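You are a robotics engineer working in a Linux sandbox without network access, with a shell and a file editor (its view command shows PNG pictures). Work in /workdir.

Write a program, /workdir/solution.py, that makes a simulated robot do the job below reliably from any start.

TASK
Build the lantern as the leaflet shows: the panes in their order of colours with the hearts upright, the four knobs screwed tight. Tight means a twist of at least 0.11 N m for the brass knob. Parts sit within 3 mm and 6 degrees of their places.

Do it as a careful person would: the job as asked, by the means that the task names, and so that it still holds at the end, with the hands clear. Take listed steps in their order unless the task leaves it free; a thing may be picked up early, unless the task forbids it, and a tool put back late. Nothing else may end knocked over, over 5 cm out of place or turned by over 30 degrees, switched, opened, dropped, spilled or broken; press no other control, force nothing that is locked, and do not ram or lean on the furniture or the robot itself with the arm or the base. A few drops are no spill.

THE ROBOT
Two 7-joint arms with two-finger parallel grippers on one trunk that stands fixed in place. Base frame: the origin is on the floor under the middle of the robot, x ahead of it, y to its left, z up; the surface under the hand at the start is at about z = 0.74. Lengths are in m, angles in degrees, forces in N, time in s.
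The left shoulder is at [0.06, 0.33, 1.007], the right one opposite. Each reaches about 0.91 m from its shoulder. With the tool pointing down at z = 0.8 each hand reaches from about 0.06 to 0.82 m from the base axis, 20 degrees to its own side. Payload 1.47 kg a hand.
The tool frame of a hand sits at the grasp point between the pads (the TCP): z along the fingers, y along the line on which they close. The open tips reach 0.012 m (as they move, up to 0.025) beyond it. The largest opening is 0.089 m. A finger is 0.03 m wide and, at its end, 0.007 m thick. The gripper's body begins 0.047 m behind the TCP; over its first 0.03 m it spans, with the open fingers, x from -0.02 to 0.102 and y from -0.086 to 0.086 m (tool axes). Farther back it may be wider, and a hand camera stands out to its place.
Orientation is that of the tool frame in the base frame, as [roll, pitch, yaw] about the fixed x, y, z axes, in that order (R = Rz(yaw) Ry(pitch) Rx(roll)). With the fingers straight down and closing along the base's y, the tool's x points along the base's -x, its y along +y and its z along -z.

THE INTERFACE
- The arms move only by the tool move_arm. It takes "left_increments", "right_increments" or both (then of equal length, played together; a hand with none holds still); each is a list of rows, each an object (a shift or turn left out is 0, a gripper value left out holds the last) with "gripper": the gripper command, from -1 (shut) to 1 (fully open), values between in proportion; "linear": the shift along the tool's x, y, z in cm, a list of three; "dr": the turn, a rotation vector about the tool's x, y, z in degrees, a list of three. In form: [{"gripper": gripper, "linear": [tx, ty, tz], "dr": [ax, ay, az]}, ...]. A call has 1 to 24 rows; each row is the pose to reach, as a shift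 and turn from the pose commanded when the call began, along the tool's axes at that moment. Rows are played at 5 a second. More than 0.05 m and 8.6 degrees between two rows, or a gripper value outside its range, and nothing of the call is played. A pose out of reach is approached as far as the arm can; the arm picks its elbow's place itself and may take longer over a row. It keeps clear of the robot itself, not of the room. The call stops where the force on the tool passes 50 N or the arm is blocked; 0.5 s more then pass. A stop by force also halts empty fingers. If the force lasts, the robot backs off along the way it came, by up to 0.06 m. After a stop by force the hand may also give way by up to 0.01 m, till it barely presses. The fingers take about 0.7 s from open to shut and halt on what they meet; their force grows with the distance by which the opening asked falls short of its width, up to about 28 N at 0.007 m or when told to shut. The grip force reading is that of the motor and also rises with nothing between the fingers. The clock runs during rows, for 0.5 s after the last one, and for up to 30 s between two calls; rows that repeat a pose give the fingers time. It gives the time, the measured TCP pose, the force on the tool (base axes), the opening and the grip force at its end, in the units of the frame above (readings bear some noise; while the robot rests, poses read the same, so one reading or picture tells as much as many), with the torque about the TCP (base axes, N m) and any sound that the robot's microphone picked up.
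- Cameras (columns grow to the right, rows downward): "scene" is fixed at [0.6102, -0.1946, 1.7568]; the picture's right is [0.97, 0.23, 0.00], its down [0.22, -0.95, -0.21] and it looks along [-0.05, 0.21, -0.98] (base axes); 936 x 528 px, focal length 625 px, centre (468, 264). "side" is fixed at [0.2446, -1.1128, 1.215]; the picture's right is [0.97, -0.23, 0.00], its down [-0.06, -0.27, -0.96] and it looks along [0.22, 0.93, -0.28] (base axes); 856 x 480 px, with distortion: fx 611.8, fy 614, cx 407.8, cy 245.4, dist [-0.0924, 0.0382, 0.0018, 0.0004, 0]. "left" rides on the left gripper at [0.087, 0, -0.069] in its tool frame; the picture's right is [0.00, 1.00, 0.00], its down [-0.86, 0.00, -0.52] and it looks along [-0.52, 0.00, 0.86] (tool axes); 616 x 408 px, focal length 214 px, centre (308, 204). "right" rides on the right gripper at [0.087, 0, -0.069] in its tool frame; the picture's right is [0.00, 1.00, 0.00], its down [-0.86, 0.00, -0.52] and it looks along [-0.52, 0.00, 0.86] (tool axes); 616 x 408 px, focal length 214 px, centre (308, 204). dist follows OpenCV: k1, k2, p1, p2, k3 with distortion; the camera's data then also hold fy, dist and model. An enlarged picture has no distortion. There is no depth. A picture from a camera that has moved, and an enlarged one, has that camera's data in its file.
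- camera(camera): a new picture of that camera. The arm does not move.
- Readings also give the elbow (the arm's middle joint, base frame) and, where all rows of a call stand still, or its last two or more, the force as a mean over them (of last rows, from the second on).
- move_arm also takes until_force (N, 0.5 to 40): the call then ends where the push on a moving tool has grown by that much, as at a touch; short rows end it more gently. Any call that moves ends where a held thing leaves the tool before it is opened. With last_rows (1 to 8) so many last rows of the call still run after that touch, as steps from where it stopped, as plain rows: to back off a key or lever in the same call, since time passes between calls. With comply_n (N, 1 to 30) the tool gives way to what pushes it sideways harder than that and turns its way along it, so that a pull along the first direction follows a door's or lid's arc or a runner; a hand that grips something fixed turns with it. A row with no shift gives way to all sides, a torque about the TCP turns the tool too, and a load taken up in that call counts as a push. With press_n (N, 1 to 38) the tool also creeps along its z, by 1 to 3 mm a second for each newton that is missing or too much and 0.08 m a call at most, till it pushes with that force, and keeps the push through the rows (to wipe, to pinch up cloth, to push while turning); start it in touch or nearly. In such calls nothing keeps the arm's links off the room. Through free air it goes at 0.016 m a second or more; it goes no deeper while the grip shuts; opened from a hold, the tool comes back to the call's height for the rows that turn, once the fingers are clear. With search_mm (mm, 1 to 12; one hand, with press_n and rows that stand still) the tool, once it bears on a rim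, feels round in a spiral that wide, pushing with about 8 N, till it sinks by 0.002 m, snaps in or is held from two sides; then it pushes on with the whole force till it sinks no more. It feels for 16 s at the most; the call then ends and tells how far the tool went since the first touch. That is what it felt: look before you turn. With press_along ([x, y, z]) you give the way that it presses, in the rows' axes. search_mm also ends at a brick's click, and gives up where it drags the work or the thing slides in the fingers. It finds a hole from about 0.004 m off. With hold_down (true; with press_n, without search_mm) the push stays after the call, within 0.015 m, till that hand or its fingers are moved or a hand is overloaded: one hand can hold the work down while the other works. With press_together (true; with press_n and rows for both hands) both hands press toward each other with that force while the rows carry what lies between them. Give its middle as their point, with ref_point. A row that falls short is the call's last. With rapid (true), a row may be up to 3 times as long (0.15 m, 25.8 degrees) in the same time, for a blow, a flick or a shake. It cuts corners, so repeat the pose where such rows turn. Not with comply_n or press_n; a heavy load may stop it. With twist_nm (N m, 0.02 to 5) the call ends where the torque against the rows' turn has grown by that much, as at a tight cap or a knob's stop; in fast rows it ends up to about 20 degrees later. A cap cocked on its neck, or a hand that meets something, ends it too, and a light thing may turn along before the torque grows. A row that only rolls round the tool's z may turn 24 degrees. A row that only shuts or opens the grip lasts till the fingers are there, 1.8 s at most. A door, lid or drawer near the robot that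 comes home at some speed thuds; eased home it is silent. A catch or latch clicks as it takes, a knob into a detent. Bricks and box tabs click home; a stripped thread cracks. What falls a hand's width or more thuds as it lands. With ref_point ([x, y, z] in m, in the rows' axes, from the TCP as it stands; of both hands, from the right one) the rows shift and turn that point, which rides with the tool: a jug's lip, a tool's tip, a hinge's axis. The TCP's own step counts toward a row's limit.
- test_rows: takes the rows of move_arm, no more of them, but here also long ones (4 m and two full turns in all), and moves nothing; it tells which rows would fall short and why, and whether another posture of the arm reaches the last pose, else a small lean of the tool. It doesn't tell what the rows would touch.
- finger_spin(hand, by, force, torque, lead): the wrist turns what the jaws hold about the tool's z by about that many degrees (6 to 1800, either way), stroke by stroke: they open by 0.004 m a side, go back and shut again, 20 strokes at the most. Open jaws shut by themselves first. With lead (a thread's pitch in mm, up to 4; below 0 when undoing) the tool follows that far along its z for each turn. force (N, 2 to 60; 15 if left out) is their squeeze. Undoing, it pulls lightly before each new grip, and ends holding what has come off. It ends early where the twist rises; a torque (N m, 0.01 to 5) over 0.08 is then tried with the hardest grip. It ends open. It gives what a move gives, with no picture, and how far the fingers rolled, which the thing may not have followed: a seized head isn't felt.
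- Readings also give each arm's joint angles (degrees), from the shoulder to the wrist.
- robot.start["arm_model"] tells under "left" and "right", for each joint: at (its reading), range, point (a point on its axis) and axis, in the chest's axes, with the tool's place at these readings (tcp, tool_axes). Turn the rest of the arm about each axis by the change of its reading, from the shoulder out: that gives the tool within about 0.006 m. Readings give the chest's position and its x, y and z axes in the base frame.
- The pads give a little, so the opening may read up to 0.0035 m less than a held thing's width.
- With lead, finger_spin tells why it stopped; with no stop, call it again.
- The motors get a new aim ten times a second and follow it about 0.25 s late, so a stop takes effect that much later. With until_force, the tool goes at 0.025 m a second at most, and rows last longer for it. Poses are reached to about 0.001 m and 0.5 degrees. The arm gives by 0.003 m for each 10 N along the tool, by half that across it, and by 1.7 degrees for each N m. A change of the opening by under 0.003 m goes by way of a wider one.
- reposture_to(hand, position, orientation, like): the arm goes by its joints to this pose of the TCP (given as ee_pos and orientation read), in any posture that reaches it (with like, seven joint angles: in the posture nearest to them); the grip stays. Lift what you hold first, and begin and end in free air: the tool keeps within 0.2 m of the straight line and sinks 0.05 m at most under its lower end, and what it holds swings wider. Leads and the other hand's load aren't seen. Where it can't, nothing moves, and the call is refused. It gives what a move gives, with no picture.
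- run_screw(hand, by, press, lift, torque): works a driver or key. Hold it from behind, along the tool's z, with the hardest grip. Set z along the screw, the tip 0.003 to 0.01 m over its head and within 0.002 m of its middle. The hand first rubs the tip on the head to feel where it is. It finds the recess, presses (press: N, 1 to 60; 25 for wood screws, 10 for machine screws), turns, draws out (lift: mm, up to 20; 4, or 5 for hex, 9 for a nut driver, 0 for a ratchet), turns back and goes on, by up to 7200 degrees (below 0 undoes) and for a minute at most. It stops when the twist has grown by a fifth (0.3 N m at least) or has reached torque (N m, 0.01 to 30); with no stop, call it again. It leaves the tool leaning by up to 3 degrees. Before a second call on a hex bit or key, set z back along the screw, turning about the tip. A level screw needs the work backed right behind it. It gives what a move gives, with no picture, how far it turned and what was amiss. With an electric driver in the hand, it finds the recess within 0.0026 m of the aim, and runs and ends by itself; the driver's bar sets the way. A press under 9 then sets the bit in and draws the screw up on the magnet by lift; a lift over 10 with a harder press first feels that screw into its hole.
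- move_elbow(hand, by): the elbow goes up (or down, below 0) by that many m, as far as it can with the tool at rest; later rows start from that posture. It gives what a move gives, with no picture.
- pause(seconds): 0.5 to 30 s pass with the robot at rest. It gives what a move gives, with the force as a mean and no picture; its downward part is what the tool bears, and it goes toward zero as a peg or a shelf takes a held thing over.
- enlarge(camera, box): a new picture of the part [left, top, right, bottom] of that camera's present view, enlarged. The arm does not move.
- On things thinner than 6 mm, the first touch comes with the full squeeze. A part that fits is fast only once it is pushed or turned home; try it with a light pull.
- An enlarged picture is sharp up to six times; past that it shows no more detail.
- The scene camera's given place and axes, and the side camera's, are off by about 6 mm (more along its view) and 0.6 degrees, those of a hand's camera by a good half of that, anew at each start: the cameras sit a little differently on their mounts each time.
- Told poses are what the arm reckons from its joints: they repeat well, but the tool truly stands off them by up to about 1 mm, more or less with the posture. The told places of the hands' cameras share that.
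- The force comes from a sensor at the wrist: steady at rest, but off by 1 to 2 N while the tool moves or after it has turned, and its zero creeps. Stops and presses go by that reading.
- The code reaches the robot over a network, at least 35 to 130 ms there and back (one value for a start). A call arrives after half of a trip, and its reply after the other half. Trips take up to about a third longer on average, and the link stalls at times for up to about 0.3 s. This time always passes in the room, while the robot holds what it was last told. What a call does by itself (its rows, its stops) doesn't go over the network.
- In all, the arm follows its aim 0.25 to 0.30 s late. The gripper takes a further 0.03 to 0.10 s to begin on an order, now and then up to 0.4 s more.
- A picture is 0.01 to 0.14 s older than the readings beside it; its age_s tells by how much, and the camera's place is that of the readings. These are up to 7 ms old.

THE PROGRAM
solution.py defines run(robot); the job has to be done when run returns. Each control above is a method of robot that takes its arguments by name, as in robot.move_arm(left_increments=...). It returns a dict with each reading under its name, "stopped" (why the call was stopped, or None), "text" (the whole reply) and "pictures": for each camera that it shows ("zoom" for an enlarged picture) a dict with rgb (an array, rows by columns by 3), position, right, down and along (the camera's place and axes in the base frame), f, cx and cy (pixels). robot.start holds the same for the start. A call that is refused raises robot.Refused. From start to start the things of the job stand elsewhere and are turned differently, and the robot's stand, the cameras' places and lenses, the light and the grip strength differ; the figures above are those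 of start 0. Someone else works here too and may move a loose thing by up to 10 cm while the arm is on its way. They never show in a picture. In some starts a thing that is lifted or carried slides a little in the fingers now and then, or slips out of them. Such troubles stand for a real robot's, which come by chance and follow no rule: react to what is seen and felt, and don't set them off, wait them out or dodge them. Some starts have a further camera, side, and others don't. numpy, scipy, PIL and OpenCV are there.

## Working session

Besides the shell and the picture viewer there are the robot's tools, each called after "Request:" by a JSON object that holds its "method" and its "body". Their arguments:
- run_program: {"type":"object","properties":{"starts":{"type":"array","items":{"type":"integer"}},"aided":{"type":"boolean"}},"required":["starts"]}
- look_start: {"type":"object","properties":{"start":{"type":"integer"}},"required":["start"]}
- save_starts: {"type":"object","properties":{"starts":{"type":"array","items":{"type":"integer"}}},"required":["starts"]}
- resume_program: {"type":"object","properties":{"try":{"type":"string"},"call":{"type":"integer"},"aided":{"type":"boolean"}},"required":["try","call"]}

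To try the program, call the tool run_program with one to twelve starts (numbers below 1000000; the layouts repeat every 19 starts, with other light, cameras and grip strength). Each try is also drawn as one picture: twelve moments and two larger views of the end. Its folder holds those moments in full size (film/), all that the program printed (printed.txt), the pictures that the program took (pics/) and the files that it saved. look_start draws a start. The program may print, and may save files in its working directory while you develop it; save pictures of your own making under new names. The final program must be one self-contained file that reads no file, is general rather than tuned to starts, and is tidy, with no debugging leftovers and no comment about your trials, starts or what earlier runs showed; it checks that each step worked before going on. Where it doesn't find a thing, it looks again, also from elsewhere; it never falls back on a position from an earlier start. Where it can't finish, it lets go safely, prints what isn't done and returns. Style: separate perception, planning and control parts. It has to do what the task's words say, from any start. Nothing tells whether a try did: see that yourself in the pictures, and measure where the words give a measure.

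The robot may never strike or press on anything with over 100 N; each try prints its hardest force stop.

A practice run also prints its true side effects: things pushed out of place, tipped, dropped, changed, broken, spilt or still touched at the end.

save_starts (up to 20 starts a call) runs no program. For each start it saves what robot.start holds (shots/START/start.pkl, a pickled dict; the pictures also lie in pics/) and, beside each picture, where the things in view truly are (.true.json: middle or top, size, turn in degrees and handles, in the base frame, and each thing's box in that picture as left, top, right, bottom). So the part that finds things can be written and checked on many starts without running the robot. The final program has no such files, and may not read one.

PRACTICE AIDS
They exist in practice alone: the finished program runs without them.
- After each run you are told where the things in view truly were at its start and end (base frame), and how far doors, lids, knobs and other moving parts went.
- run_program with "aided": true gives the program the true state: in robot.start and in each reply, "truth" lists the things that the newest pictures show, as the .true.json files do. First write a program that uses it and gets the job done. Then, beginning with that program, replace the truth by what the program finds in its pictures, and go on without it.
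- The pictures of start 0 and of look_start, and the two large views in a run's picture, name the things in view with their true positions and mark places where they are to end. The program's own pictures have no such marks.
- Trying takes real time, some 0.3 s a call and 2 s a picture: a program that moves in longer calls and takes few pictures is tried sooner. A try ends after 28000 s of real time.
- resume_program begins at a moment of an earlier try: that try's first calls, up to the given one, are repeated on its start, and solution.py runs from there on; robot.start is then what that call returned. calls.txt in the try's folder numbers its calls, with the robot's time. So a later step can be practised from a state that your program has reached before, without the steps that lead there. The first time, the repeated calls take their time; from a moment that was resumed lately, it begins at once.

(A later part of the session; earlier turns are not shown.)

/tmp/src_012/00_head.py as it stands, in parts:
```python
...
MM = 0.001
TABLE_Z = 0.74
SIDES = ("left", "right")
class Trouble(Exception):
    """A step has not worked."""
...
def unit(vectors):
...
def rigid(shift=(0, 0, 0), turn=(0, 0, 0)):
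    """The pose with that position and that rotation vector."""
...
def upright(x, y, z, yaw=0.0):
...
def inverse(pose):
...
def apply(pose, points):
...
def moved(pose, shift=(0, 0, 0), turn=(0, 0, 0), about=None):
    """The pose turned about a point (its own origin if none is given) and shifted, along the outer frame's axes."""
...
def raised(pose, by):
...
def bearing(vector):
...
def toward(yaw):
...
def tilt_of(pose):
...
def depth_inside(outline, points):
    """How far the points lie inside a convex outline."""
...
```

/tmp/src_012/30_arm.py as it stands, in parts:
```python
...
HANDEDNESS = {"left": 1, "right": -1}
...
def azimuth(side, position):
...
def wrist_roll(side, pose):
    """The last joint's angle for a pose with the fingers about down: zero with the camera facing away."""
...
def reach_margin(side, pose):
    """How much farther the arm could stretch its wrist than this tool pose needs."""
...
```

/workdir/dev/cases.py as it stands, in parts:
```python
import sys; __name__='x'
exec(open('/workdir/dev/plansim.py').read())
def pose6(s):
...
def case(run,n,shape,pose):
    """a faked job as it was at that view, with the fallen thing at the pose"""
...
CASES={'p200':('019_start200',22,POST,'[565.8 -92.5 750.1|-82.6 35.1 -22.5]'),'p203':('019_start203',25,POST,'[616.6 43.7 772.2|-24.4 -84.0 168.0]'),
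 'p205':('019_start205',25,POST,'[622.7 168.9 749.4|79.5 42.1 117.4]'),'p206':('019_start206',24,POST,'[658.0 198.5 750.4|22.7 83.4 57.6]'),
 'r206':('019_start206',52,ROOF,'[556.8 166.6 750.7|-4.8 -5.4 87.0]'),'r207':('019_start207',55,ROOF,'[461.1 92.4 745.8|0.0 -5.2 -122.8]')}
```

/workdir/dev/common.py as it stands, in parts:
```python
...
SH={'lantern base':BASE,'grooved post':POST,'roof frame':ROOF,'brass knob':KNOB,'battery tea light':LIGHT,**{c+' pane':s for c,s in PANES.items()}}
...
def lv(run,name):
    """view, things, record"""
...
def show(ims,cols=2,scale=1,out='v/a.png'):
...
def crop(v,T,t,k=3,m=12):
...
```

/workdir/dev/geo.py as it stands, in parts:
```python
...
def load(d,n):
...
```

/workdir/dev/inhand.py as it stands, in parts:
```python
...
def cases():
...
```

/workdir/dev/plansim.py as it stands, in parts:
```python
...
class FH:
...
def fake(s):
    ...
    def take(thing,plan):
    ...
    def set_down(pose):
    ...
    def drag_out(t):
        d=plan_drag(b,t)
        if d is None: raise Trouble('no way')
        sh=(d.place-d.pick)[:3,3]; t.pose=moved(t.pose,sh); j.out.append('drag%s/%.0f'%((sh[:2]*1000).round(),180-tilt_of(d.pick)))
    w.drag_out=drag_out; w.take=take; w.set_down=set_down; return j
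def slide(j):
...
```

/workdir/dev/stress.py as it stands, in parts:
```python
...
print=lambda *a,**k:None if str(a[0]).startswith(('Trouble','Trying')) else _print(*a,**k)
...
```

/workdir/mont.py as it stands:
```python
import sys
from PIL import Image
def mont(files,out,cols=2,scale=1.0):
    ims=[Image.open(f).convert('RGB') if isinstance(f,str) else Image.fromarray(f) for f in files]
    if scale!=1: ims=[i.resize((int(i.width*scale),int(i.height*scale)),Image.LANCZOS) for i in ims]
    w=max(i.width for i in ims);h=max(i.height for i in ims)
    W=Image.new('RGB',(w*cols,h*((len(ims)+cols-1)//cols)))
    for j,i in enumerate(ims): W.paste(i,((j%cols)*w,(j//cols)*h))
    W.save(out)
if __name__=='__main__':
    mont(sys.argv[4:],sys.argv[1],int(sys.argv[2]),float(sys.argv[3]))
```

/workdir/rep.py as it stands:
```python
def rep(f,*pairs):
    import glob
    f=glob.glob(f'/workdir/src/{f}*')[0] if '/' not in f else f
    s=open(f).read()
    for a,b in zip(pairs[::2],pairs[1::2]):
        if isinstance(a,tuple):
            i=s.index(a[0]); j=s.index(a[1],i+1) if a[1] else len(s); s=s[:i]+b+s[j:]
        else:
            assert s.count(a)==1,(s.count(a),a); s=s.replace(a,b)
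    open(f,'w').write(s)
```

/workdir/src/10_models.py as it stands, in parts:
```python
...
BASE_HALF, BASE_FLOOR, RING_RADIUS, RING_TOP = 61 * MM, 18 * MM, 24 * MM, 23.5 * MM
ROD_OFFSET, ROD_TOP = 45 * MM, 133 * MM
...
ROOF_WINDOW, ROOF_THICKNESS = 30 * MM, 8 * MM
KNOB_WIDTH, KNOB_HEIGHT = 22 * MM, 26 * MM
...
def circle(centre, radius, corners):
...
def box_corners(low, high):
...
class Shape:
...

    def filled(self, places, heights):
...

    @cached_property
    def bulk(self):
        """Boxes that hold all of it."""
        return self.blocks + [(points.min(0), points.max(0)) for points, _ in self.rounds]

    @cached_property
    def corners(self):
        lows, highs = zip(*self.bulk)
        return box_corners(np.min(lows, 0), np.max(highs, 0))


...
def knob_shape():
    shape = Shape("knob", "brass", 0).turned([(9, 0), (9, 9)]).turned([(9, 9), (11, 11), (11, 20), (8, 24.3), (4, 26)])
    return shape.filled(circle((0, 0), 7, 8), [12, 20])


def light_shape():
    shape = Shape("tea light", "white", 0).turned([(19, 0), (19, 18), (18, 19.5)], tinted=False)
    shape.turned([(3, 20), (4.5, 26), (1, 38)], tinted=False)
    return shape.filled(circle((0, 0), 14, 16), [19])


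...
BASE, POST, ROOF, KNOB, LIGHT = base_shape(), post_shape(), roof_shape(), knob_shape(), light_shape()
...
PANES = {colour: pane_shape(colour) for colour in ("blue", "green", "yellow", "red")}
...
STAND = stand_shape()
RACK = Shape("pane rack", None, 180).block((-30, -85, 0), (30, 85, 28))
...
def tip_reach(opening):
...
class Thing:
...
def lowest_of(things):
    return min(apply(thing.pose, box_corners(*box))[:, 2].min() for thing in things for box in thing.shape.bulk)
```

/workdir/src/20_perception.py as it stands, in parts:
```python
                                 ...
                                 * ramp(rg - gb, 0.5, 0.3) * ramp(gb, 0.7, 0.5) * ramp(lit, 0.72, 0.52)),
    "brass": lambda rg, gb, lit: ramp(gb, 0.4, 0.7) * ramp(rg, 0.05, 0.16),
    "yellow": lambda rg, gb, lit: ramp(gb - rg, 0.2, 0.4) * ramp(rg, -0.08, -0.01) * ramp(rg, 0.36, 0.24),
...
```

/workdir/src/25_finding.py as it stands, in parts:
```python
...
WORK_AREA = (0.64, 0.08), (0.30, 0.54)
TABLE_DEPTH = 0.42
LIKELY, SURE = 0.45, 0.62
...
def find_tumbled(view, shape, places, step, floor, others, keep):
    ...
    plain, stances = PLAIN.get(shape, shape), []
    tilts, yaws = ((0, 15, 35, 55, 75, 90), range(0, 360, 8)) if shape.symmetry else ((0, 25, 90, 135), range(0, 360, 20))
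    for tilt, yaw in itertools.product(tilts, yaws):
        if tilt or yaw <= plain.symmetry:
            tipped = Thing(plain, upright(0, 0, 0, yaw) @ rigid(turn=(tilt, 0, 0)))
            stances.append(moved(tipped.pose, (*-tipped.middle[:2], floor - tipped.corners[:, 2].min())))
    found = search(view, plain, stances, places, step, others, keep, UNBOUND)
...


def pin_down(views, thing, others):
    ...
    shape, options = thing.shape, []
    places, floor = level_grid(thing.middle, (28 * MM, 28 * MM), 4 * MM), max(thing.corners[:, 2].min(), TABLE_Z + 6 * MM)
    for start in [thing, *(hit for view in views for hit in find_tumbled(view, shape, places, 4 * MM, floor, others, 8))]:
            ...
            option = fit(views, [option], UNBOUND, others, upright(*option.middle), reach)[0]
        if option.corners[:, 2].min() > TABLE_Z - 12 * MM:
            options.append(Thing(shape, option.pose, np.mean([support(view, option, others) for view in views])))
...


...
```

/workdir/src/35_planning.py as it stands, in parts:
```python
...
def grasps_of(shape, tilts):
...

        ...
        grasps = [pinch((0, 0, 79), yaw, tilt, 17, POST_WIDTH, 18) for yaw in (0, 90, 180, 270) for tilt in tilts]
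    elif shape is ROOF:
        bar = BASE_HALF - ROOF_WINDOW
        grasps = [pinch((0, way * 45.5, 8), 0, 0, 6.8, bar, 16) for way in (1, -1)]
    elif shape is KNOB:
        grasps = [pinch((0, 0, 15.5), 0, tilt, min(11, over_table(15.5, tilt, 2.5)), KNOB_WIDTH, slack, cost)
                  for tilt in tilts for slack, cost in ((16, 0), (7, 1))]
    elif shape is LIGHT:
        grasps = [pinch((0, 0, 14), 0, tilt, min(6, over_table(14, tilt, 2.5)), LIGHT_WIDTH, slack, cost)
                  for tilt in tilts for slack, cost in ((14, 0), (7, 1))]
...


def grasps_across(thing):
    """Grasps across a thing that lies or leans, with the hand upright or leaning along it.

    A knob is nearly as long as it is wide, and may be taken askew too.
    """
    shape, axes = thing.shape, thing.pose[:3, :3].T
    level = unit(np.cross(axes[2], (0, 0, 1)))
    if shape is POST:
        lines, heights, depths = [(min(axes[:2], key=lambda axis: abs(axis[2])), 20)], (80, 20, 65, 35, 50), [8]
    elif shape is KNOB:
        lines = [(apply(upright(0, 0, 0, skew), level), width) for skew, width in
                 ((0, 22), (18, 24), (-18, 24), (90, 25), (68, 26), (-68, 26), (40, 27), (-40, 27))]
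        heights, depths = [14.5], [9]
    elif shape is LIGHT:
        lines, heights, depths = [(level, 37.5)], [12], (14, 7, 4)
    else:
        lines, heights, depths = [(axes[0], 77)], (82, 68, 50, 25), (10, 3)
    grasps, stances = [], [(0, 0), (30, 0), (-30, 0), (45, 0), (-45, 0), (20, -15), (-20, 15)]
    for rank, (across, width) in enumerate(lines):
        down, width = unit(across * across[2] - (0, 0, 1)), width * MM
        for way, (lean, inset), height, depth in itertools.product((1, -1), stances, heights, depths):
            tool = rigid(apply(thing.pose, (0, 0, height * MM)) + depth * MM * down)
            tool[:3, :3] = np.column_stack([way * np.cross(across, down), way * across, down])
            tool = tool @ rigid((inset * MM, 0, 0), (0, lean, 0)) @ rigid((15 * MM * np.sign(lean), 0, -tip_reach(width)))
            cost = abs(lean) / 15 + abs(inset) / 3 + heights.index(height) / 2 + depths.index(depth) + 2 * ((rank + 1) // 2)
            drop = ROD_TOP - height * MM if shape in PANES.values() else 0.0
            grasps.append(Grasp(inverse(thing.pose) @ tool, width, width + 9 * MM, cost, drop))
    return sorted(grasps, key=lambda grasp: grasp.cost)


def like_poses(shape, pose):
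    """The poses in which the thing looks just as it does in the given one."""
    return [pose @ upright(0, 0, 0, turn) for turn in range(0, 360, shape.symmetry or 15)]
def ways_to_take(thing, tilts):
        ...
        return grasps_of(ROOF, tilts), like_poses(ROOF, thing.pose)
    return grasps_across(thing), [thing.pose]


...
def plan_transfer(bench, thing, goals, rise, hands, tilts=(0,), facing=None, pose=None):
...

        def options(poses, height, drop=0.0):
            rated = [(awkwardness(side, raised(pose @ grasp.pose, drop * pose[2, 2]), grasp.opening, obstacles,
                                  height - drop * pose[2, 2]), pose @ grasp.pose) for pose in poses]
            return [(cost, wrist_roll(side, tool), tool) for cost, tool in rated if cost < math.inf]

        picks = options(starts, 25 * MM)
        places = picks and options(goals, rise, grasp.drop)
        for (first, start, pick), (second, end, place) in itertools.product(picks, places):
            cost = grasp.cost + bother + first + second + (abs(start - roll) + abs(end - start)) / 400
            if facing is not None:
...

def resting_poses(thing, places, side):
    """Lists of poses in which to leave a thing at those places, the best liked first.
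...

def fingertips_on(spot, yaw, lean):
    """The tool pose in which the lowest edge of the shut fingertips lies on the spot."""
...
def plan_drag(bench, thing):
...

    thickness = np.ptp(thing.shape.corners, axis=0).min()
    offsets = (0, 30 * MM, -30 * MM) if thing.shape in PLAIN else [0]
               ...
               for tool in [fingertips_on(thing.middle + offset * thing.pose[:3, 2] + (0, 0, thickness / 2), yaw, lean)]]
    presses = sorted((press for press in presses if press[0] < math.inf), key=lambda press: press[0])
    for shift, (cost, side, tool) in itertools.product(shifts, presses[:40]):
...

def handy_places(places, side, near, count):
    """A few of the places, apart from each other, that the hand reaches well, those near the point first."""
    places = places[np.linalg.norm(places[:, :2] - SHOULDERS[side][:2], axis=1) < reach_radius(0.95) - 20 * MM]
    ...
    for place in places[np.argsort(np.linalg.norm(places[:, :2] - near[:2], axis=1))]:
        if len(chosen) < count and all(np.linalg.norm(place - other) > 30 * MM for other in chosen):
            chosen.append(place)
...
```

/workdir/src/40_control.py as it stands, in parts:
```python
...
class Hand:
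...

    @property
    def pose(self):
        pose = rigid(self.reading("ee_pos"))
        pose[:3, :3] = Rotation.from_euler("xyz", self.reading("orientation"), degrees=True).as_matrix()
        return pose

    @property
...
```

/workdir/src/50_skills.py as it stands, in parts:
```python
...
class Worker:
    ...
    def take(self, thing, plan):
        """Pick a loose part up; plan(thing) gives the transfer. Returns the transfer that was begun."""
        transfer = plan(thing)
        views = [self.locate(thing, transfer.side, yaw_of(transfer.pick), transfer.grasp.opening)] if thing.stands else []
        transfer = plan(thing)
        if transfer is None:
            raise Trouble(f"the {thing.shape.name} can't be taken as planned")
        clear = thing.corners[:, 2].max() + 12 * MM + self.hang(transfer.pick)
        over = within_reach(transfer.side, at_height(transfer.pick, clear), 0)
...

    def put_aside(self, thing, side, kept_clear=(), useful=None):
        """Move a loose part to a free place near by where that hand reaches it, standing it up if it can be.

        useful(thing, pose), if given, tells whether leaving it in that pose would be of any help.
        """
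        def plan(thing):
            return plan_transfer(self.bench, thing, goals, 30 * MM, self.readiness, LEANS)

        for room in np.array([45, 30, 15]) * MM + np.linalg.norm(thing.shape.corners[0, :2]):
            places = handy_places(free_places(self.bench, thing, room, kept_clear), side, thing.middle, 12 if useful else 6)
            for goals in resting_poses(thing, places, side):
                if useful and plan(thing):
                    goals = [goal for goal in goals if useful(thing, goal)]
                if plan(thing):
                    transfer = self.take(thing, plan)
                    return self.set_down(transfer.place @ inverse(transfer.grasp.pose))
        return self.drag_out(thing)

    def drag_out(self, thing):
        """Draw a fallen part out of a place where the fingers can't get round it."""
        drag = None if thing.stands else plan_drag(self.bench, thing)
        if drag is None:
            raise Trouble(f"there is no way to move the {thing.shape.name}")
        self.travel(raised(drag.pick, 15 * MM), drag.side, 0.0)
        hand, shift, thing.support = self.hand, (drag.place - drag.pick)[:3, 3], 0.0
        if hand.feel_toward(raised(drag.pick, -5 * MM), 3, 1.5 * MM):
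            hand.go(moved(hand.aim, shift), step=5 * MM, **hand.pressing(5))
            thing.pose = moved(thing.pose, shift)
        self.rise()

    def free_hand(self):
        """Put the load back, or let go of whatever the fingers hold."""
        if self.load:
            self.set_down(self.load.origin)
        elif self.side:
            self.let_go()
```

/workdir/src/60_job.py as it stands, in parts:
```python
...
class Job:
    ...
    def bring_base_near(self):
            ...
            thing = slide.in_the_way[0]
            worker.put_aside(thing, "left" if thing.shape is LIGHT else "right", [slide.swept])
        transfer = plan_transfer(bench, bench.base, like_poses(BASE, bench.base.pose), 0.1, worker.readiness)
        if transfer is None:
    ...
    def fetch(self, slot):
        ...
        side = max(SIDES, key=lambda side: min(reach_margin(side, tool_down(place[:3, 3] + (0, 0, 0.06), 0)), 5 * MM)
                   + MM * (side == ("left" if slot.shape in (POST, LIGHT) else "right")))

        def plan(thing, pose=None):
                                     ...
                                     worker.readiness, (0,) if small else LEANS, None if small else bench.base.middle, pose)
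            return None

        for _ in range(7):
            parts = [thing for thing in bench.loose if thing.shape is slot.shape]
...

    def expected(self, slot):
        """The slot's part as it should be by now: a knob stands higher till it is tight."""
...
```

View /workdir/v/a.png

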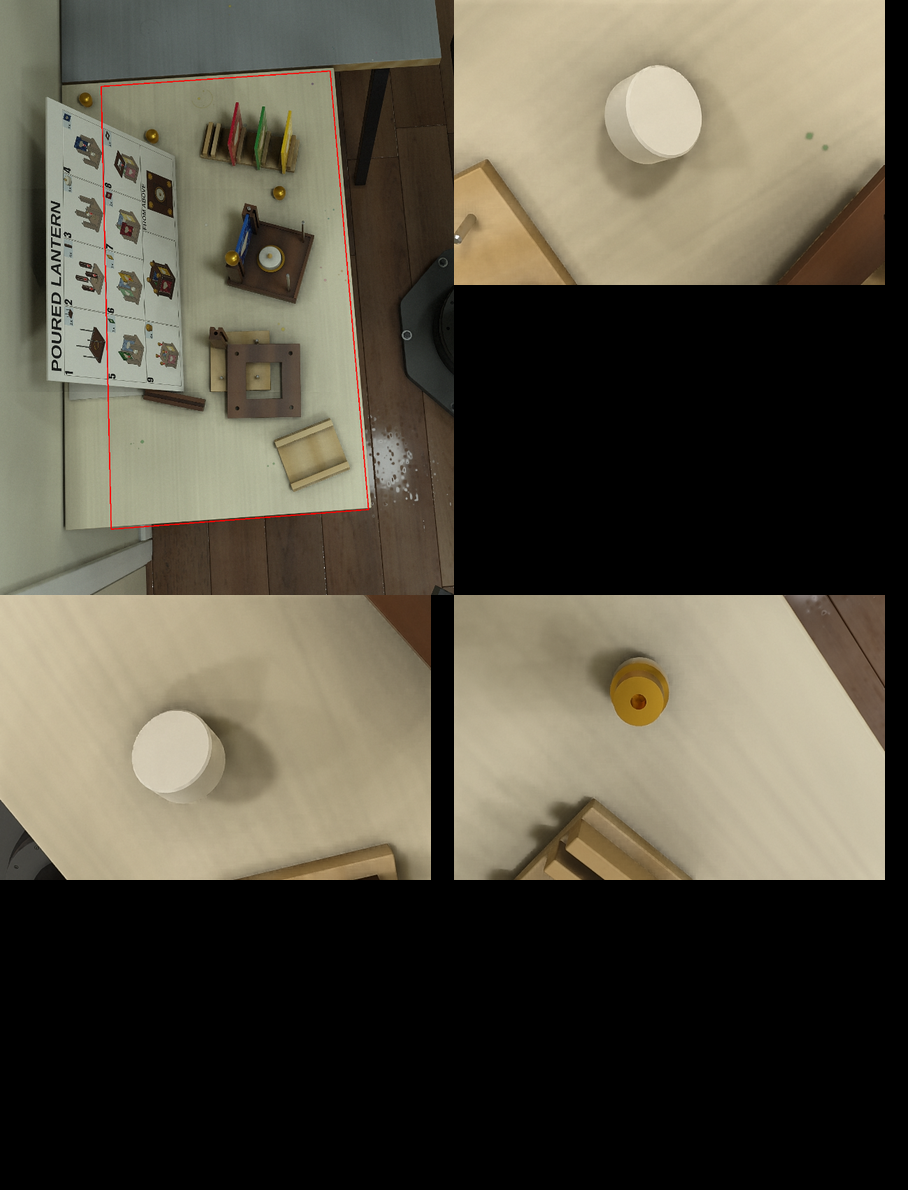

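```bash
cd /workdir; python3 - <<'P'
from rep import rep
rep('10','''    @cached_property
    def corners(self):
        lows, highs''','''    @cached_property
    def points(self):
        """Points that span it."""
        return np.vstack([box_corners(*block) for block in self.blocks] + [points for points, _ in self.rounds])

    @cached_property
    def corners(self):
        lows, highs''',
'''        lows, highs = zip(*self.bulk)
        return box_corners(np.min(lows, 0), np.max(highs, 0))''','''        return box_corners(self.points.min(0), self.points.max(0))''',
'''    return shape.filled(circle((0, 0), 7, 8), [12, 20])''','''    return shape.turned([(3, 0)]).filled(circle((0, 0), 7, 8), [12, 20])''',
'''    shape.turned([(3, 20), (4.5, 26), (1, 38)], tinted=False)
''','''    shape.turned([(3, 20), (4.5, 26), (1, 38)], tinted=False).turned([(18.8, 0)], tinted=False)
''',
'''    @property
    def stands(self):''','''    @property
    def heights(self):
        return apply(self.pose, self.shape.points)[:, 2]

    @property
    def stands(self):''',
'''    return min(apply(thing.pose, box_corners(*box))[:, 2].min() for thing in things for box in thing.shape.bulk)''','''    return min(thing.heights.min() for thing in things)''')
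rep('25','TABLE_DEPTH = 0.42','TABLE_DEPTH = 0.49',
'(0, 25, 90, 135), range','(0, 25, 90, 135, 180), range',
'if tilt or yaw <= plain.symmetry','if tilt % 180 or yaw <= plain.symmetry',
'floor - tipped.corners[:, 2].min()','floor - tipped.heights.min()',
'max(thing.corners[:, 2].min(), TABLE_Z + 6 * MM)','max(thing.heights.min(), TABLE_Z + 6 * MM)',
'option.corners[:, 2].min() > TABLE_Z - 12 * MM','option.heights.min() > TABLE_Z - 8 * MM')
P
cat > /tmp/t.py <<'P'
exec(open('/workdir/dev/cases.py').read())
def pd(run,ns,shape,pose):
    vs=[lv(run,n) for n in ns]; T=vs[0][1]; t=Thing(shape,pose6(pose)); t0=time.time()
    o=[x for x in T if x.shape not in(RACK,STAND,REST) and not(x.shape is shape and np.linalg.norm(x.middle-t.middle)<.003)]
    r=pin_down([v[0] for v in vs],t,o)
    tr=min([x for x in vs[0][2]['truth'] if SH.get(x['name']) is shape] or [None],key=lambda x:x and np.linalg.norm(x['centre']-t.middle))
    print(run,ns,r and (r.middle*1000,round(tilt_of(r.pose)),round(r.support,2)),'true',tr and (tr['centre'],tr['tilt']),'%.1fs'%(time.time()-t0))
pd('019_start203',(116,117),LIGHT,'[516.3 362.6 786.2|-39.8 29.4 -40.0]')
pd('019_start203',(127,128),LIGHT,'[500.0 390.0 740.0|0.0 -0.0 7.8]')
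pd('019_start203',(131,132),LIGHT,'[510.0 350.0 740.0|-0.0 -0.0 -57.5]')
pd('019_start203',(136,137),LIGHT,'[500.0 350.0 740.0|-0.0 -0.0 2.6]')
pd('019_start203',(38,39),LIGHT,'[500.0 370.0 740.0|-0.0 0.0 85.2]')
pd('019_start207',(90,91),KNOB,'[461.6 -252.8 753.5|-23.7 -7.5 -160.2]')
pd('019_start206',(71,72),KNOB,'[488.2 -228.4 761.5|48.9 -72.7 123.6]')
P
python3 /tmp/t.py; python3 - <<'P'
exec(open('/workdir/dev/common.py').read())
ims=[]
for s in range(0,19,2):
    P=pickle.load(open(f'shots/{s}/start.pkl','rb'))['pictures']['scene']; v=View(P,told_pose(P)); im=v.rgb.copy()
    cv2.polylines(im,[np.int32(v.project(np.c_[table_outline(v),np.full(4,.74)]))],True,(255,0,0),2); ims.append(cv2.resize(im,(480,300)))
show(ims[:9],3,.8)
P
```

```text
019_start203 (116, 117) (array([503.66, 358.02, 753.77]), 134, np.float64(0.96)) true ([0.504, 0.358, 0.754], 133) 5.4s
019_start203 (127, 128) (array([496.69, 377.96, 753.23]), 134, np.float64(0.95)) true ([0.498, 0.378, 0.754], 133) 6.9s
019_start203 (131, 132) (array([492.55, 347.82, 752.88]), 134, np.float64(0.99)) true ([0.493, 0.348, 0.754], 133) 6.3s
019_start203 (136, 137) (array([514.14, 335.82, 753.36]), 134, np.float64(0.97)) true ([0.515, 0.336, 0.754], 133) 7.6s
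019_start203 (38, 39) (array([499.62, 370.76, 759.44]), 1, np.float64(0.99)) true ([0.5, 0.37, 0.759], 0) 8.7s
019_start207 (90, 91) (array([ 457.81, -267.49,  753.53]), 173, np.float64(0.62)) true ([0.456, -0.268, 0.753], 180) 5.2s
019_start206 (71, 72) None true ([0.51, -0.16, 0.753], 0) 5.0s
```

View /workdir/v/a.png

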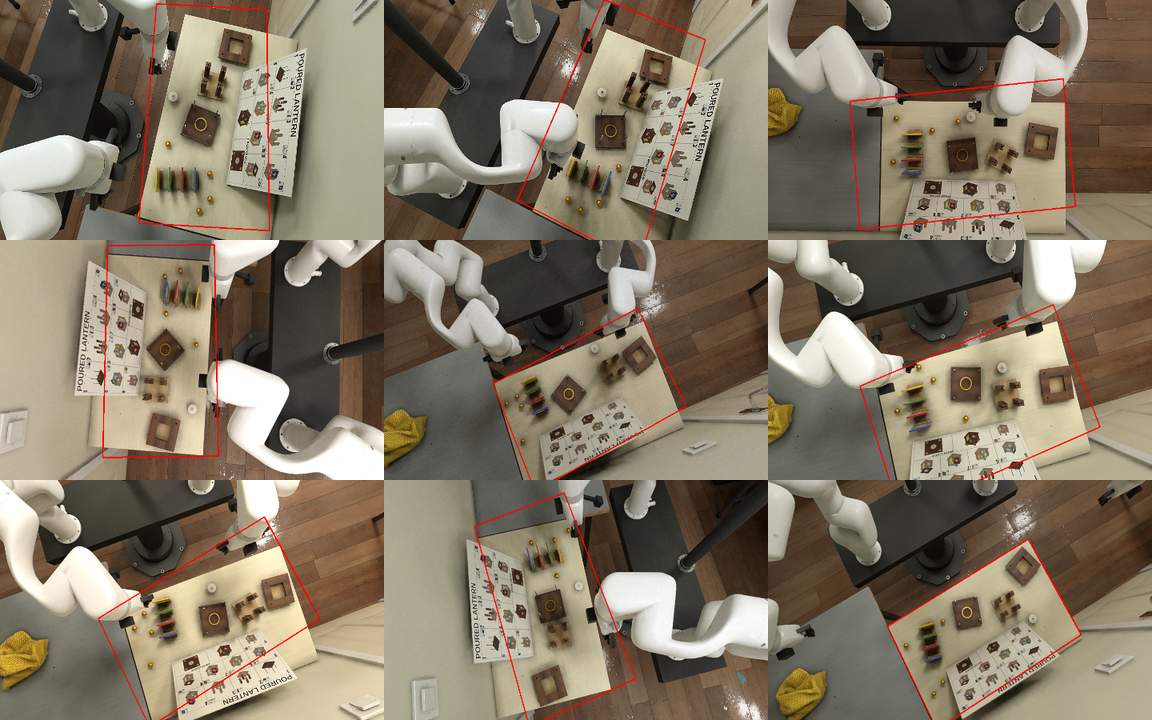

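```bash
cd /workdir; python3 - <<'P'
exec(open('/workdir/dev/cases.py').read())
ims=[]; vs=[lv('019_start207',n)[0] for n in (90,91)]
t=Thing(KNOB,rigid((.456,-.268,.766),(180,0,0)))
f=fit(vs,[t],resting(KNOB,2*MM),reach=2*MM)[0]; print(f.middle,[support(v,f) for v in vs])
g=fit(vs,[f],UNBOUND,(),upright(*f.middle),2*MM)[0]; print(g.middle,tilt_of(g.pose),[support(v,g) for v in vs])
for v in vs: ims.append(crop(v,[],f,3,25))
for v in vs:
    px=v.project(f.corners); lo=(px.min(0)-25).astype(int); hi=(px.max(0)+25).astype(int)
    ims.append(cv2.resize(np.dstack([v.tint('brass')]*3)[lo[1]:hi[1],lo[0]:hi[0]],None,fx=3,fy=3))
show(ims,4,.7)
P
```

```text
[ 0.46 -0.27  0.75] [0.8035008274851113, 0.5524237345167012]
[ 0.46 -0.27  0.75] 179.90655293962882 [0.8032059428394939, 0.5562966030431524]
```

View /workdir/v/a.png

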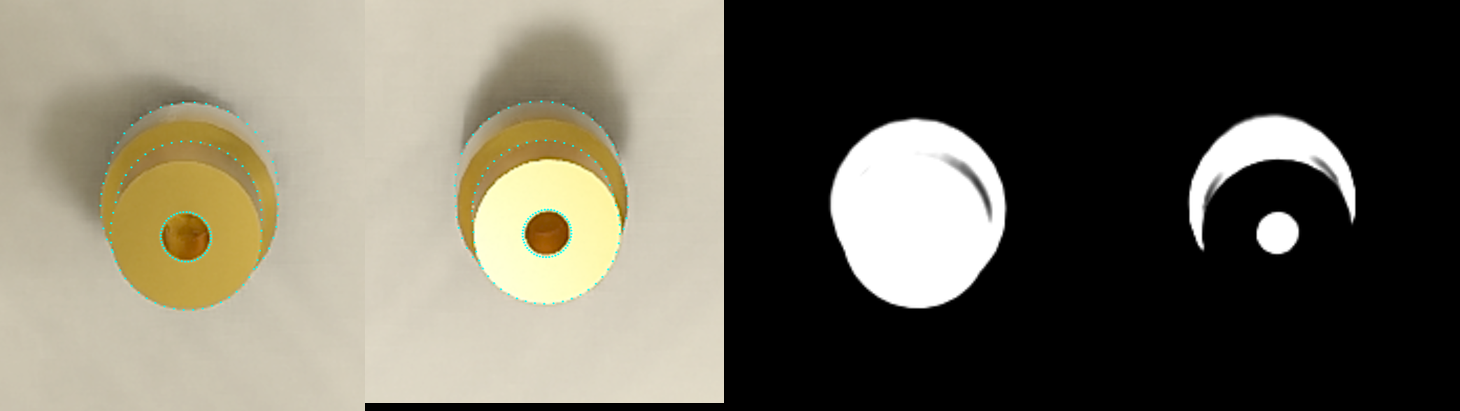

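```bash
cd /workdir; python3 - <<'P'
from rep import rep
rep('10','''    return shape.turned([(3, 0)]).filled(''','''    shape.turned([(8.8, 0)], tinted=False).turned([(2.9, -0.1)], tinted=False)
    return shape.filled(''')
rep('20','''    "brass": lambda rg, gb, lit: ramp(gb, 0.4, 0.7) * ramp(rg, 0.05, 0.16),''','''    "brass": lambda rg, gb, lit: np.maximum(ramp(gb, 0.4, 0.7) * ramp(rg, 0.05, 0.16),
                                            ramp(gb, 0.08, 0.15) * ramp(abs(rg), 0.12, 0.07) * ramp(lit, 1.06, 1.14)),''')
rep('35',
('    elif shape is ROOF:\n        bar =','    elif shape is LIGHT:\n        grasps'),'''    elif shape is ROOF:
        grasps = [pinch((offset, way * 45.5, 8), 0, 0, depth, BASE_HALF - ROOF_WINDOW, slack, cost + abs(offset) / 2)
                  for way in (1, -1) for offset in (0, 10, -10) for depth, slack, cost in ((6.8, 16, 0), (4.5, 9, 6))]
    elif shape is KNOB:
        grasps = [pinch((offset, 0, 15.5), 0, tilt, min(depth, over_table(15.5, tilt, 2.5)), KNOB_WIDTH, slack,
                        cost + abs(offset) / 2) for tilt in tilts for offset in (0, 9, -9)[:len(tilts)]
                  for depth, slack, cost in ((11, 16, 0), (11, 7, 1), (3, 7, 5))[:len(tilts) + 1]]
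''',
('def grasps_across','def like_poses'),'''def grasps_across(thing):
    """Grasps across a thing that lies or leans, with the hand upright or leaning along it.

    A knob is nearly as long as it is wide, and may be taken askew too.
    """
    shape, axes = thing.shape, thing.pose[:3, :3].T
    level = toward(bearing(axes[2]) - 90)
    if shape is POST:
        lines, depths = [(min(axes[:2], key=lambda axis: abs(axis[2])), 20)], (8, 2)
        heights = (80, 20, 65, 35, 50, 95, 5)
    elif shape is KNOB:
        lines = [(apply(upright(0, 0, 0, skew), level), 22 + more * np.linalg.norm(axes[2, :2])) for skew, more in
                 ((0, 0), (18, 2), (-18, 2), (90, 3), (68, 4), (-68, 4), (40, 5), (-40, 5))]
        heights, depths = [14.5], (9, 3)
    elif shape is LIGHT:
        lines, heights, depths = [(level, 37.5)], [10], (14, 7, 4)
    else:
        lines, heights, depths = [(axes[0], 77)], (82, 68, 50, 25), (10, 3)
    grasps, stances = [], [(0, 0), (30, 0), (-30, 0), (45, 0), (-45, 0), (20, -15), (-20, 15), (0, 10), (0, -10)]
    for rank, (across, width) in enumerate(lines):
        down, width = unit(across * across[2] - (0, 0, 1)), width * MM
        for way, (lean, inset), height, depth in itertools.product((1, -1), stances, heights, depths):
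            tool = rigid(apply(thing.pose, (0, 0, height * MM)) + depth * MM * down)
            tool[:3, :3] = np.column_stack([way * np.cross(across, down), way * across, down])
            tool = tool @ rigid((inset * MM, 0, 0), (0, lean, 0)) @ rigid((15 * MM * np.sign(lean), 0, -tip_reach(width)))
            cost = abs(lean) / 15 + abs(inset) / 3 + heights.index(height) / 2 + 2 * (depths.index(depth) + (rank + 1) // 2)
            drop = ROD_TOP - height * MM if shape in PANES.values() else 0.0
            grasps.append(Grasp(inverse(thing.pose) @ tool, width, width + 9 * MM, cost, drop))
    return sorted(grasps, key=lambda grasp: grasp.cost)


''')
P
python3 /tmp/t.py 2>&1 | tail -3
```

```text
019_start203 (38, 39) (array([499.62, 370.76, 759.44]), 1, np.float64(0.99)) true ([0.5, 0.37, 0.759], 0) 7.6s
019_start207 (90, 91) (array([ 456.74, -268.54,  753.97]), 180, np.float64(0.86)) true ([0.456, -0.268, 0.753], 180) 5.6s
019_start206 (71, 72) None true ([0.51, -0.16, 0.753], 0) 5.5s
```

```bash
cd /workdir; python3 - <<'P'
from rep import rep
rep('35',
'''    return grasps_across(thing), [thing.pose]
''','''    return grasps_across(thing), like_poses(thing.shape, thing.pose)[:4 if tilt_of(thing.pose) > 172 else 1]
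''',
'''        def options(poses, height, drop=0.0):
            rated = [(awkwardness(side, raised(pose @ grasp.pose, drop * pose[2, 2]), grasp.opening, obstacles,
                                  height - drop * pose[2, 2]), pose @ grasp.pose) for pose in poses]
            return [(cost, wrist_roll(side, tool), tool) for cost, tool in rated if cost < math.inf]

        picks = options(starts, 25 * MM)
        places = picks and options(goals, rise, grasp.drop)
''','''        def options(poses, height, drop=0.0):
            rated = [(awkwardness(side, raised(pose @ grasp.pose, drop * pose[2, 2]), grasp.opening, obstacles,
                                  height - drop * pose[2, 2]), pose @ grasp.pose) for pose in poses]
            return [(cost, wrist_roll(side, tool), tool) for cost, tool in rated if cost < math.inf]

        ends = [goal for goal in goals if -goal[2, :3] @ grasp.pose[:3, 2] > math.cos(math.radians(MOST_LEAN))]
        picks = ends and options(starts, 25 * MM)
        places = picks and options(ends, rise, grasp.drop)
''',
('def resting_poses','def fingertips_on'),'''def resting_attitudes(thing):
    """Lists of poses over the origin in which to leave a thing, the best liked first; x points away from the shoulder.

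    A fallen pane is laid with its top end toward the shoulder; a knob or the tea light that is let go at a slant drops
    onto its foot by itself. What can't be stood up in one go is laid down in the open first.
    """
    def turned(tipping, yaws=range(0, 360, 20)):
        return [upright(0, 0, 0, yaw) @ tipping for yaw in yaws]

    shape = thing.shape
    flat = rigid((0, shape.corners[-1, 2] / 2, shape.corners[-1, 1]), (90, 0, 0))
    if shape in PANES.values():
        return [turned(flat, yaws) + turned(flat @ upright(0, 0, 0, 180), yaws) for yaws in ((-120, -90, -60), (-160, -20))]
    if shape is POST:
        return [turned(np.eye(4)) + turned(Thing(POST, np.eye(4)).flipped().pose),
                [pose for face in range(0, 360, 90) for pose in turned(flat @ upright(0, 0, 0, face), (0, 180))]]
    if thing.stands or shape is ROOF:
        return [turned(np.eye(4))]
    hinge = thing.pose[:3, :3].T @ toward(bearing(thing.pose[:3, 2]) + 90)
    tipped = [Thing(shape, rigid(turn=slant * hinge)) for slant in (0, 12, 24, 45, 65, 90, 135)]
    return [turned(raised(each.pose, -each.heights.min())) for each in tipped]


def resting_poses(bench, thing, side, kept_clear):
    """Lists of poses at free places in which to leave a thing for that hand, the best liked first."""
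    for attitudes, room in itertools.product(resting_attitudes(thing), np.array([45, 25, 8]) * MM):
        radius = np.linalg.norm(apply(attitudes[0], thing.shape.corners)[:, :2], axis=1).max()
        places = handy_places(free_places(bench, thing, radius + room, kept_clear), side, thing.middle)
        for chosen in (places[:6], places[6::2][:10]):
            yield [upright(*place, azimuth(side, place)) @ attitude for place in chosen for attitude in attitudes]


''',
('''    thickness = np.ptp(thing.shape.corners''','''    presses = sorted((press'''),'''    if thing.shape.symmetry:
        offsets = [(*point, 0) for point in circle((0, 0), 47 * MM, 8)] if thing.shape is ROOF else \\
            [(0, 0, z * MM) for z in (0, 30, -30, 44, -44)]
        spots = thing.middle + offsets @ thing.pose[:3, :3].T + (0, 0, np.ptp(thing.shape.corners, axis=0).min() / 2)
    else:
        spots = np.array([(*thing.middle[:2], thing.heights.max())])
    presses = [(awkwardness(side, tool, 0.0, obstacles, 30 * MM) + 50 * np.linalg.norm(spot - thing.middle) + abs(lean) / 30,
                side, tool)
               for side, spot, yaw, lean in itertools.product(SIDES, spots, range(0, 360, 15), (0, 25, -25, 45, -45))
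               for tool in [fingertips_on(spot, yaw, lean)]]
''',
'''def handy_places(places, side, near, count):
    """A few of the places, apart from each other, that the hand reaches well, those near the point first."""''','''def handy_places(places, side, near):
    """Some of the places, apart from each other, that the hand reaches well, those near the point first."""''',
'if len(chosen) < count and all(','if all(',
)
rep('50',
'''plan(thing) gives the transfer. Returns the transfer that was begun."""''','''plan(thing) gives the transfer.

        Returns the transfer that was begun, or None if there is none for the part as it is seen from near by.
        """''',
'''            raise Trouble(f"the {thing.shape.name} can't be taken as planned")
''','''            return None
''',
('    def put_aside','    def free_hand'),'''    def put_aside(self, thing, side, kept_clear=(), useful=None):
        """Move a loose part to a free place for that hand, standing it up if it can be. Returns whether there is a way.

        useful(thing, pose), if given, tells whether leaving it in that pose would be of any help.
        """
        def plan(thing):
            return plan_transfer(self.bench, thing, goals, 30 * MM, self.readiness, LEANS)

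        goals = [thing.pose]
        for goals in resting_poses(self.bench, thing, side, kept_clear) if thing.stands or plan(thing) else ():
            if useful and plan(thing):
                goals = [goal for goal in goals if useful(thing, goal)]
            if plan(thing):
                transfer = self.take(thing, plan)
                if transfer:
                    self.set_down(transfer.place @ inverse(transfer.grasp.pose))
                return True
        return False

    def drag_out(self, thing):
        """Draw a low part out of a place where the fingers can't get round it. Returns whether there is a way."""
        drag = np.ptp(thing.heights) < 45 * MM and plan_drag(self.bench, thing)
        if drag:
            self.travel(raised(drag.pick, 15 * MM), drag.side, 0.0)
            hand, shift, thing.support = self.hand, (drag.place - drag.pick)[:3, 3], 0.0
            if hand.feel_toward(raised(drag.pick, -5 * MM), 3, 1.5 * MM):
                hand.go(moved(hand.aim, shift), step=5 * MM, **hand.pressing(5))
                thing.pose = moved(thing.pose, shift)
            self.rise()
        return bool(drag)

    def clear_around(self, thing):
        """Take a small part away that stands near the given one. Returns whether there was one."""
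        around = circle(thing.middle[:2], 0.11, 12)
        near = [other for other in self.bench.loose if other is not thing and other.shape in (KNOB, LIGHT)
                and depth_inside(around, other.middle) > 0]
        near.sort(key=lambda other: gap_between(boxes_of([thing]), boxes_of([other])))
        return any(self.put_aside(other, usual_side(other.shape), [around]) for other in near)

''')
rep('35','''def like_poses(''','''def usual_side(shape):
    return "left" if shape in (POST, LIGHT) else "right"


def like_poses(''')
rep('60',
'''            worker.put_aside(thing, "left" if thing.shape is LIGHT else "right", [slide.swept])
''','''            if not worker.put_aside(thing, usual_side(thing.shape), [slide.swept]):
                raise Trouble(f"the {thing.shape.name} can't be moved out of the base's way")
''',
'''(side == ("left" if slot.shape in (POST, LIGHT) else "right")))''','''(side == usual_side(slot.shape)))''',
('        for _ in range(7):','    def expected'),'''        def made_handier(thing):
            return (worker.put_aside(thing, side, useful=plan if slot.shape in PANES.values() else None)
                    or worker.drag_out(thing) or worker.clear_around(thing))

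        looked_at = []
        for _ in range(9):
            parts = [thing for thing in bench.loose if thing.shape is slot.shape]
            if not parts:
                raise Lost(f"no {slot.shape.name} is in sight")
            for thing in parts:
                if not thing.support:
                    looking = worker.side_for(thing)
                    worker.locate(thing, looking, azimuth(looking, thing.middle) + HANDEDNESS[looking] * 100, WIDEST)
                    looked_at.append(thing)
                if thing.stands and np.linalg.norm((thing.pose - self.expected(slot).pose)[:3, 3]) < 2.5 * MM:
                    bench.loose.remove(thing)
                    return None
            costs = {thing: transfer.cost for thing, transfer in zip(parts, map(plan, parts)) if transfer}
            for thing in sorted(parts, key=lambda thing: (thing.stands, costs.get(thing, math.inf))):
                if thing in costs:
                    transfer = worker.take(thing, plan)
                    if transfer:
                        return transfer
                elif thing not in looked_at:
                    thing.support = 0.0
                elif not made_handier(thing):
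                    continue
                break
            else:
                break
        raise Trouble(f"no hand can bring the {slot.name} to its place")

''')
rep('dev/plansim.py',"if d is None: raise Trouble('no way')","if d is None: return False","180-tilt_of(d.pick)))\n","180-tilt_of(d.pick))); return True\n",
"w.drag_out=drag_out;","w.locate=lambda t,*a:setattr(t,'support',1.); w.drag_out=drag_out;")
P
cat >> dev/cases.py <<'P'
CASES.update(k207=('019_start207',91,KNOB,rigid((.456,-.268,.766),(180,0,0))),l203=('019_start203',132,LIGHT,Thing(LIGHT,upright(.49,.35,.767,40)@rigid(turn=(133,0,0))).pose),
  k201=('019_start201',122,KNOB,upright(.682,-.150,.771,0)@rigid(turn=(90,0,0))))
def runcase(name):
    j,q=case(*CASES[name]); t0=time.time(); r='ok'
    if q.shape is LIGHT: j.bench.loose=[t for t in j.bench.loose if t.stands or t is q]
    try:
        for slot in [s for s in j.steps if s.shape is q.shape and s.name not in j.bench.built]:
            if any(t.shape is q.shape for t in j.bench.loose): j.fetch(slot); j.bench.built[slot.name]=j.expected(slot); j.out.append('|')
    except Trouble as e: r='FAIL '+str(e)
    print(name,' '.join(j.out),r,'%.0fs'%(time.time()-t0),flush=True)
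P
python3 - <<'P'
exec(open('/workdir/dev/cases.py').read())
for c in CASES: runcase(c)
P
```

```text
p200 pL5/5>54 >0 pL4 >90 pL4/30>60 >0 pL1 | pL1 | pL1 | ok 5s
p203 pL3/4>3 >90 pL3/30>60 >0 pL1 | pL1 | ok 4s
p205 pL2 >90 pL4/30>60 >0 pL1 | pL1 | pL2 | pL1 | ok 3s
p206 pL8/47>49 >0 pL1 | pL1 | ok 1s
r206  FAIL no hand can bring the roof frame to its place 2s
r207  FAIL no hand can bring the roof frame to its place 2s
k207 kR4/30>15 >135 kR4/45>25 >65 kR8/20>45 >0 kR0 | ok 15s
l203 tL11/0>43 >90 tL10/20>58 >12 tL1 | ok 2s
k201 kR11/45>33 >12 kR1 | ok 3s
```

```bash
cd /workdir; python3 - <<'P'
exec(open('/workdir/dev/cases.py').read())
for c in ('r206','r207'):
    j,q=case(*CASES[c]); ob=boxes_of(j.bench.things(but=[q])); G,S=ways_to_take(q,LEANS); print(q.heights.min())
    for g in (G[0],G[6]):
        for s in S:
            t=s@g.pose; print(c,g.cost,t[:3,3]*1000,'low %.1f room %.1f'%(1000*(lowest_of(hand_at(t,g.opening)[:1])-TABLE_Z),1000*room_for_hand(t,g.opening,ob)),[(round(reach_margin(sd,t)*1000),round(wrist_roll(sd,t)),awkwardness(sd,t,g.opening,ob,.025)) for sd in SIDES])
P
```

```text
0.7399175041529649
r206 0.0 [509.15 170.95 771.84] low 4.8 room 0.0 [(277, 106, inf), (51, 39, inf)]
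r206 0.0 [551.82 123.47 779.88] low 13.1 room 0.0 [(220, -160, inf), (58, 134, inf)]
r206 0.0 [599.6  166.56 780.78] low 13.7 room 0.0 [(189, -76, inf), (-6, -136, inf)]
r206 0.0 [556.92 214.04 772.74] low 6.0 room 0.0 [(241, 10, inf), (-12, -51, inf)]
r206 6.0 [508.93 171.14 774.12] low 6.6 room 0.0 [(277, 106, inf), (51, 39, inf)]
r206 6.0 [551.61 123.66 782.16] low 14.9 room 0.0 [(220, -160, inf), (58, 134, inf)]
r206 6.0 [599.38 166.76 783.06] low 15.5 room 0.0 [(189, -76, inf), (-6, -136, inf)]
r206 6.0 [556.71 214.24 775.02] low 7.7 room 0.0 [(241, 10, inf), (-12, -51, inf)]
0.7381579728921762
r207 0.0 [496.85  67.75 774.97] low 9.0 room 0.0 [(234, -92, inf), (150, -165, inf)]
r207 0.0 [483.31 130.65 773.74] low 8.1 room 0.0 [(277, -8, inf), (114, -80, inf)]
r207 0.0 [420.67 117.05 768.04] low 2.0 room 0.0 [(325, 88, inf), (164, 6, inf)]
r207 0.0 [434.21  54.15 769.27] low 3.7 room 0.0 [(278, -176, inf), (204, 101, inf)]
r207 6.0 [496.64  67.75 777.27] low 10.7 room 0.0 [(234, -92, inf), (150, -165, inf)]
r207 6.0 [483.1  130.65 776.03] low 9.8 room 0.0 [(277, -8, inf), (114, -80, inf)]
r207 6.0 [420.46 117.05 770.33] low 3.7 room 0.0 [(325, 88, inf), (164, 6, inf)]
r207 6.0 [434.01  54.15 771.56] low 5.3 room 0.0 [(278, -176, inf), (204, 101, inf)]
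```

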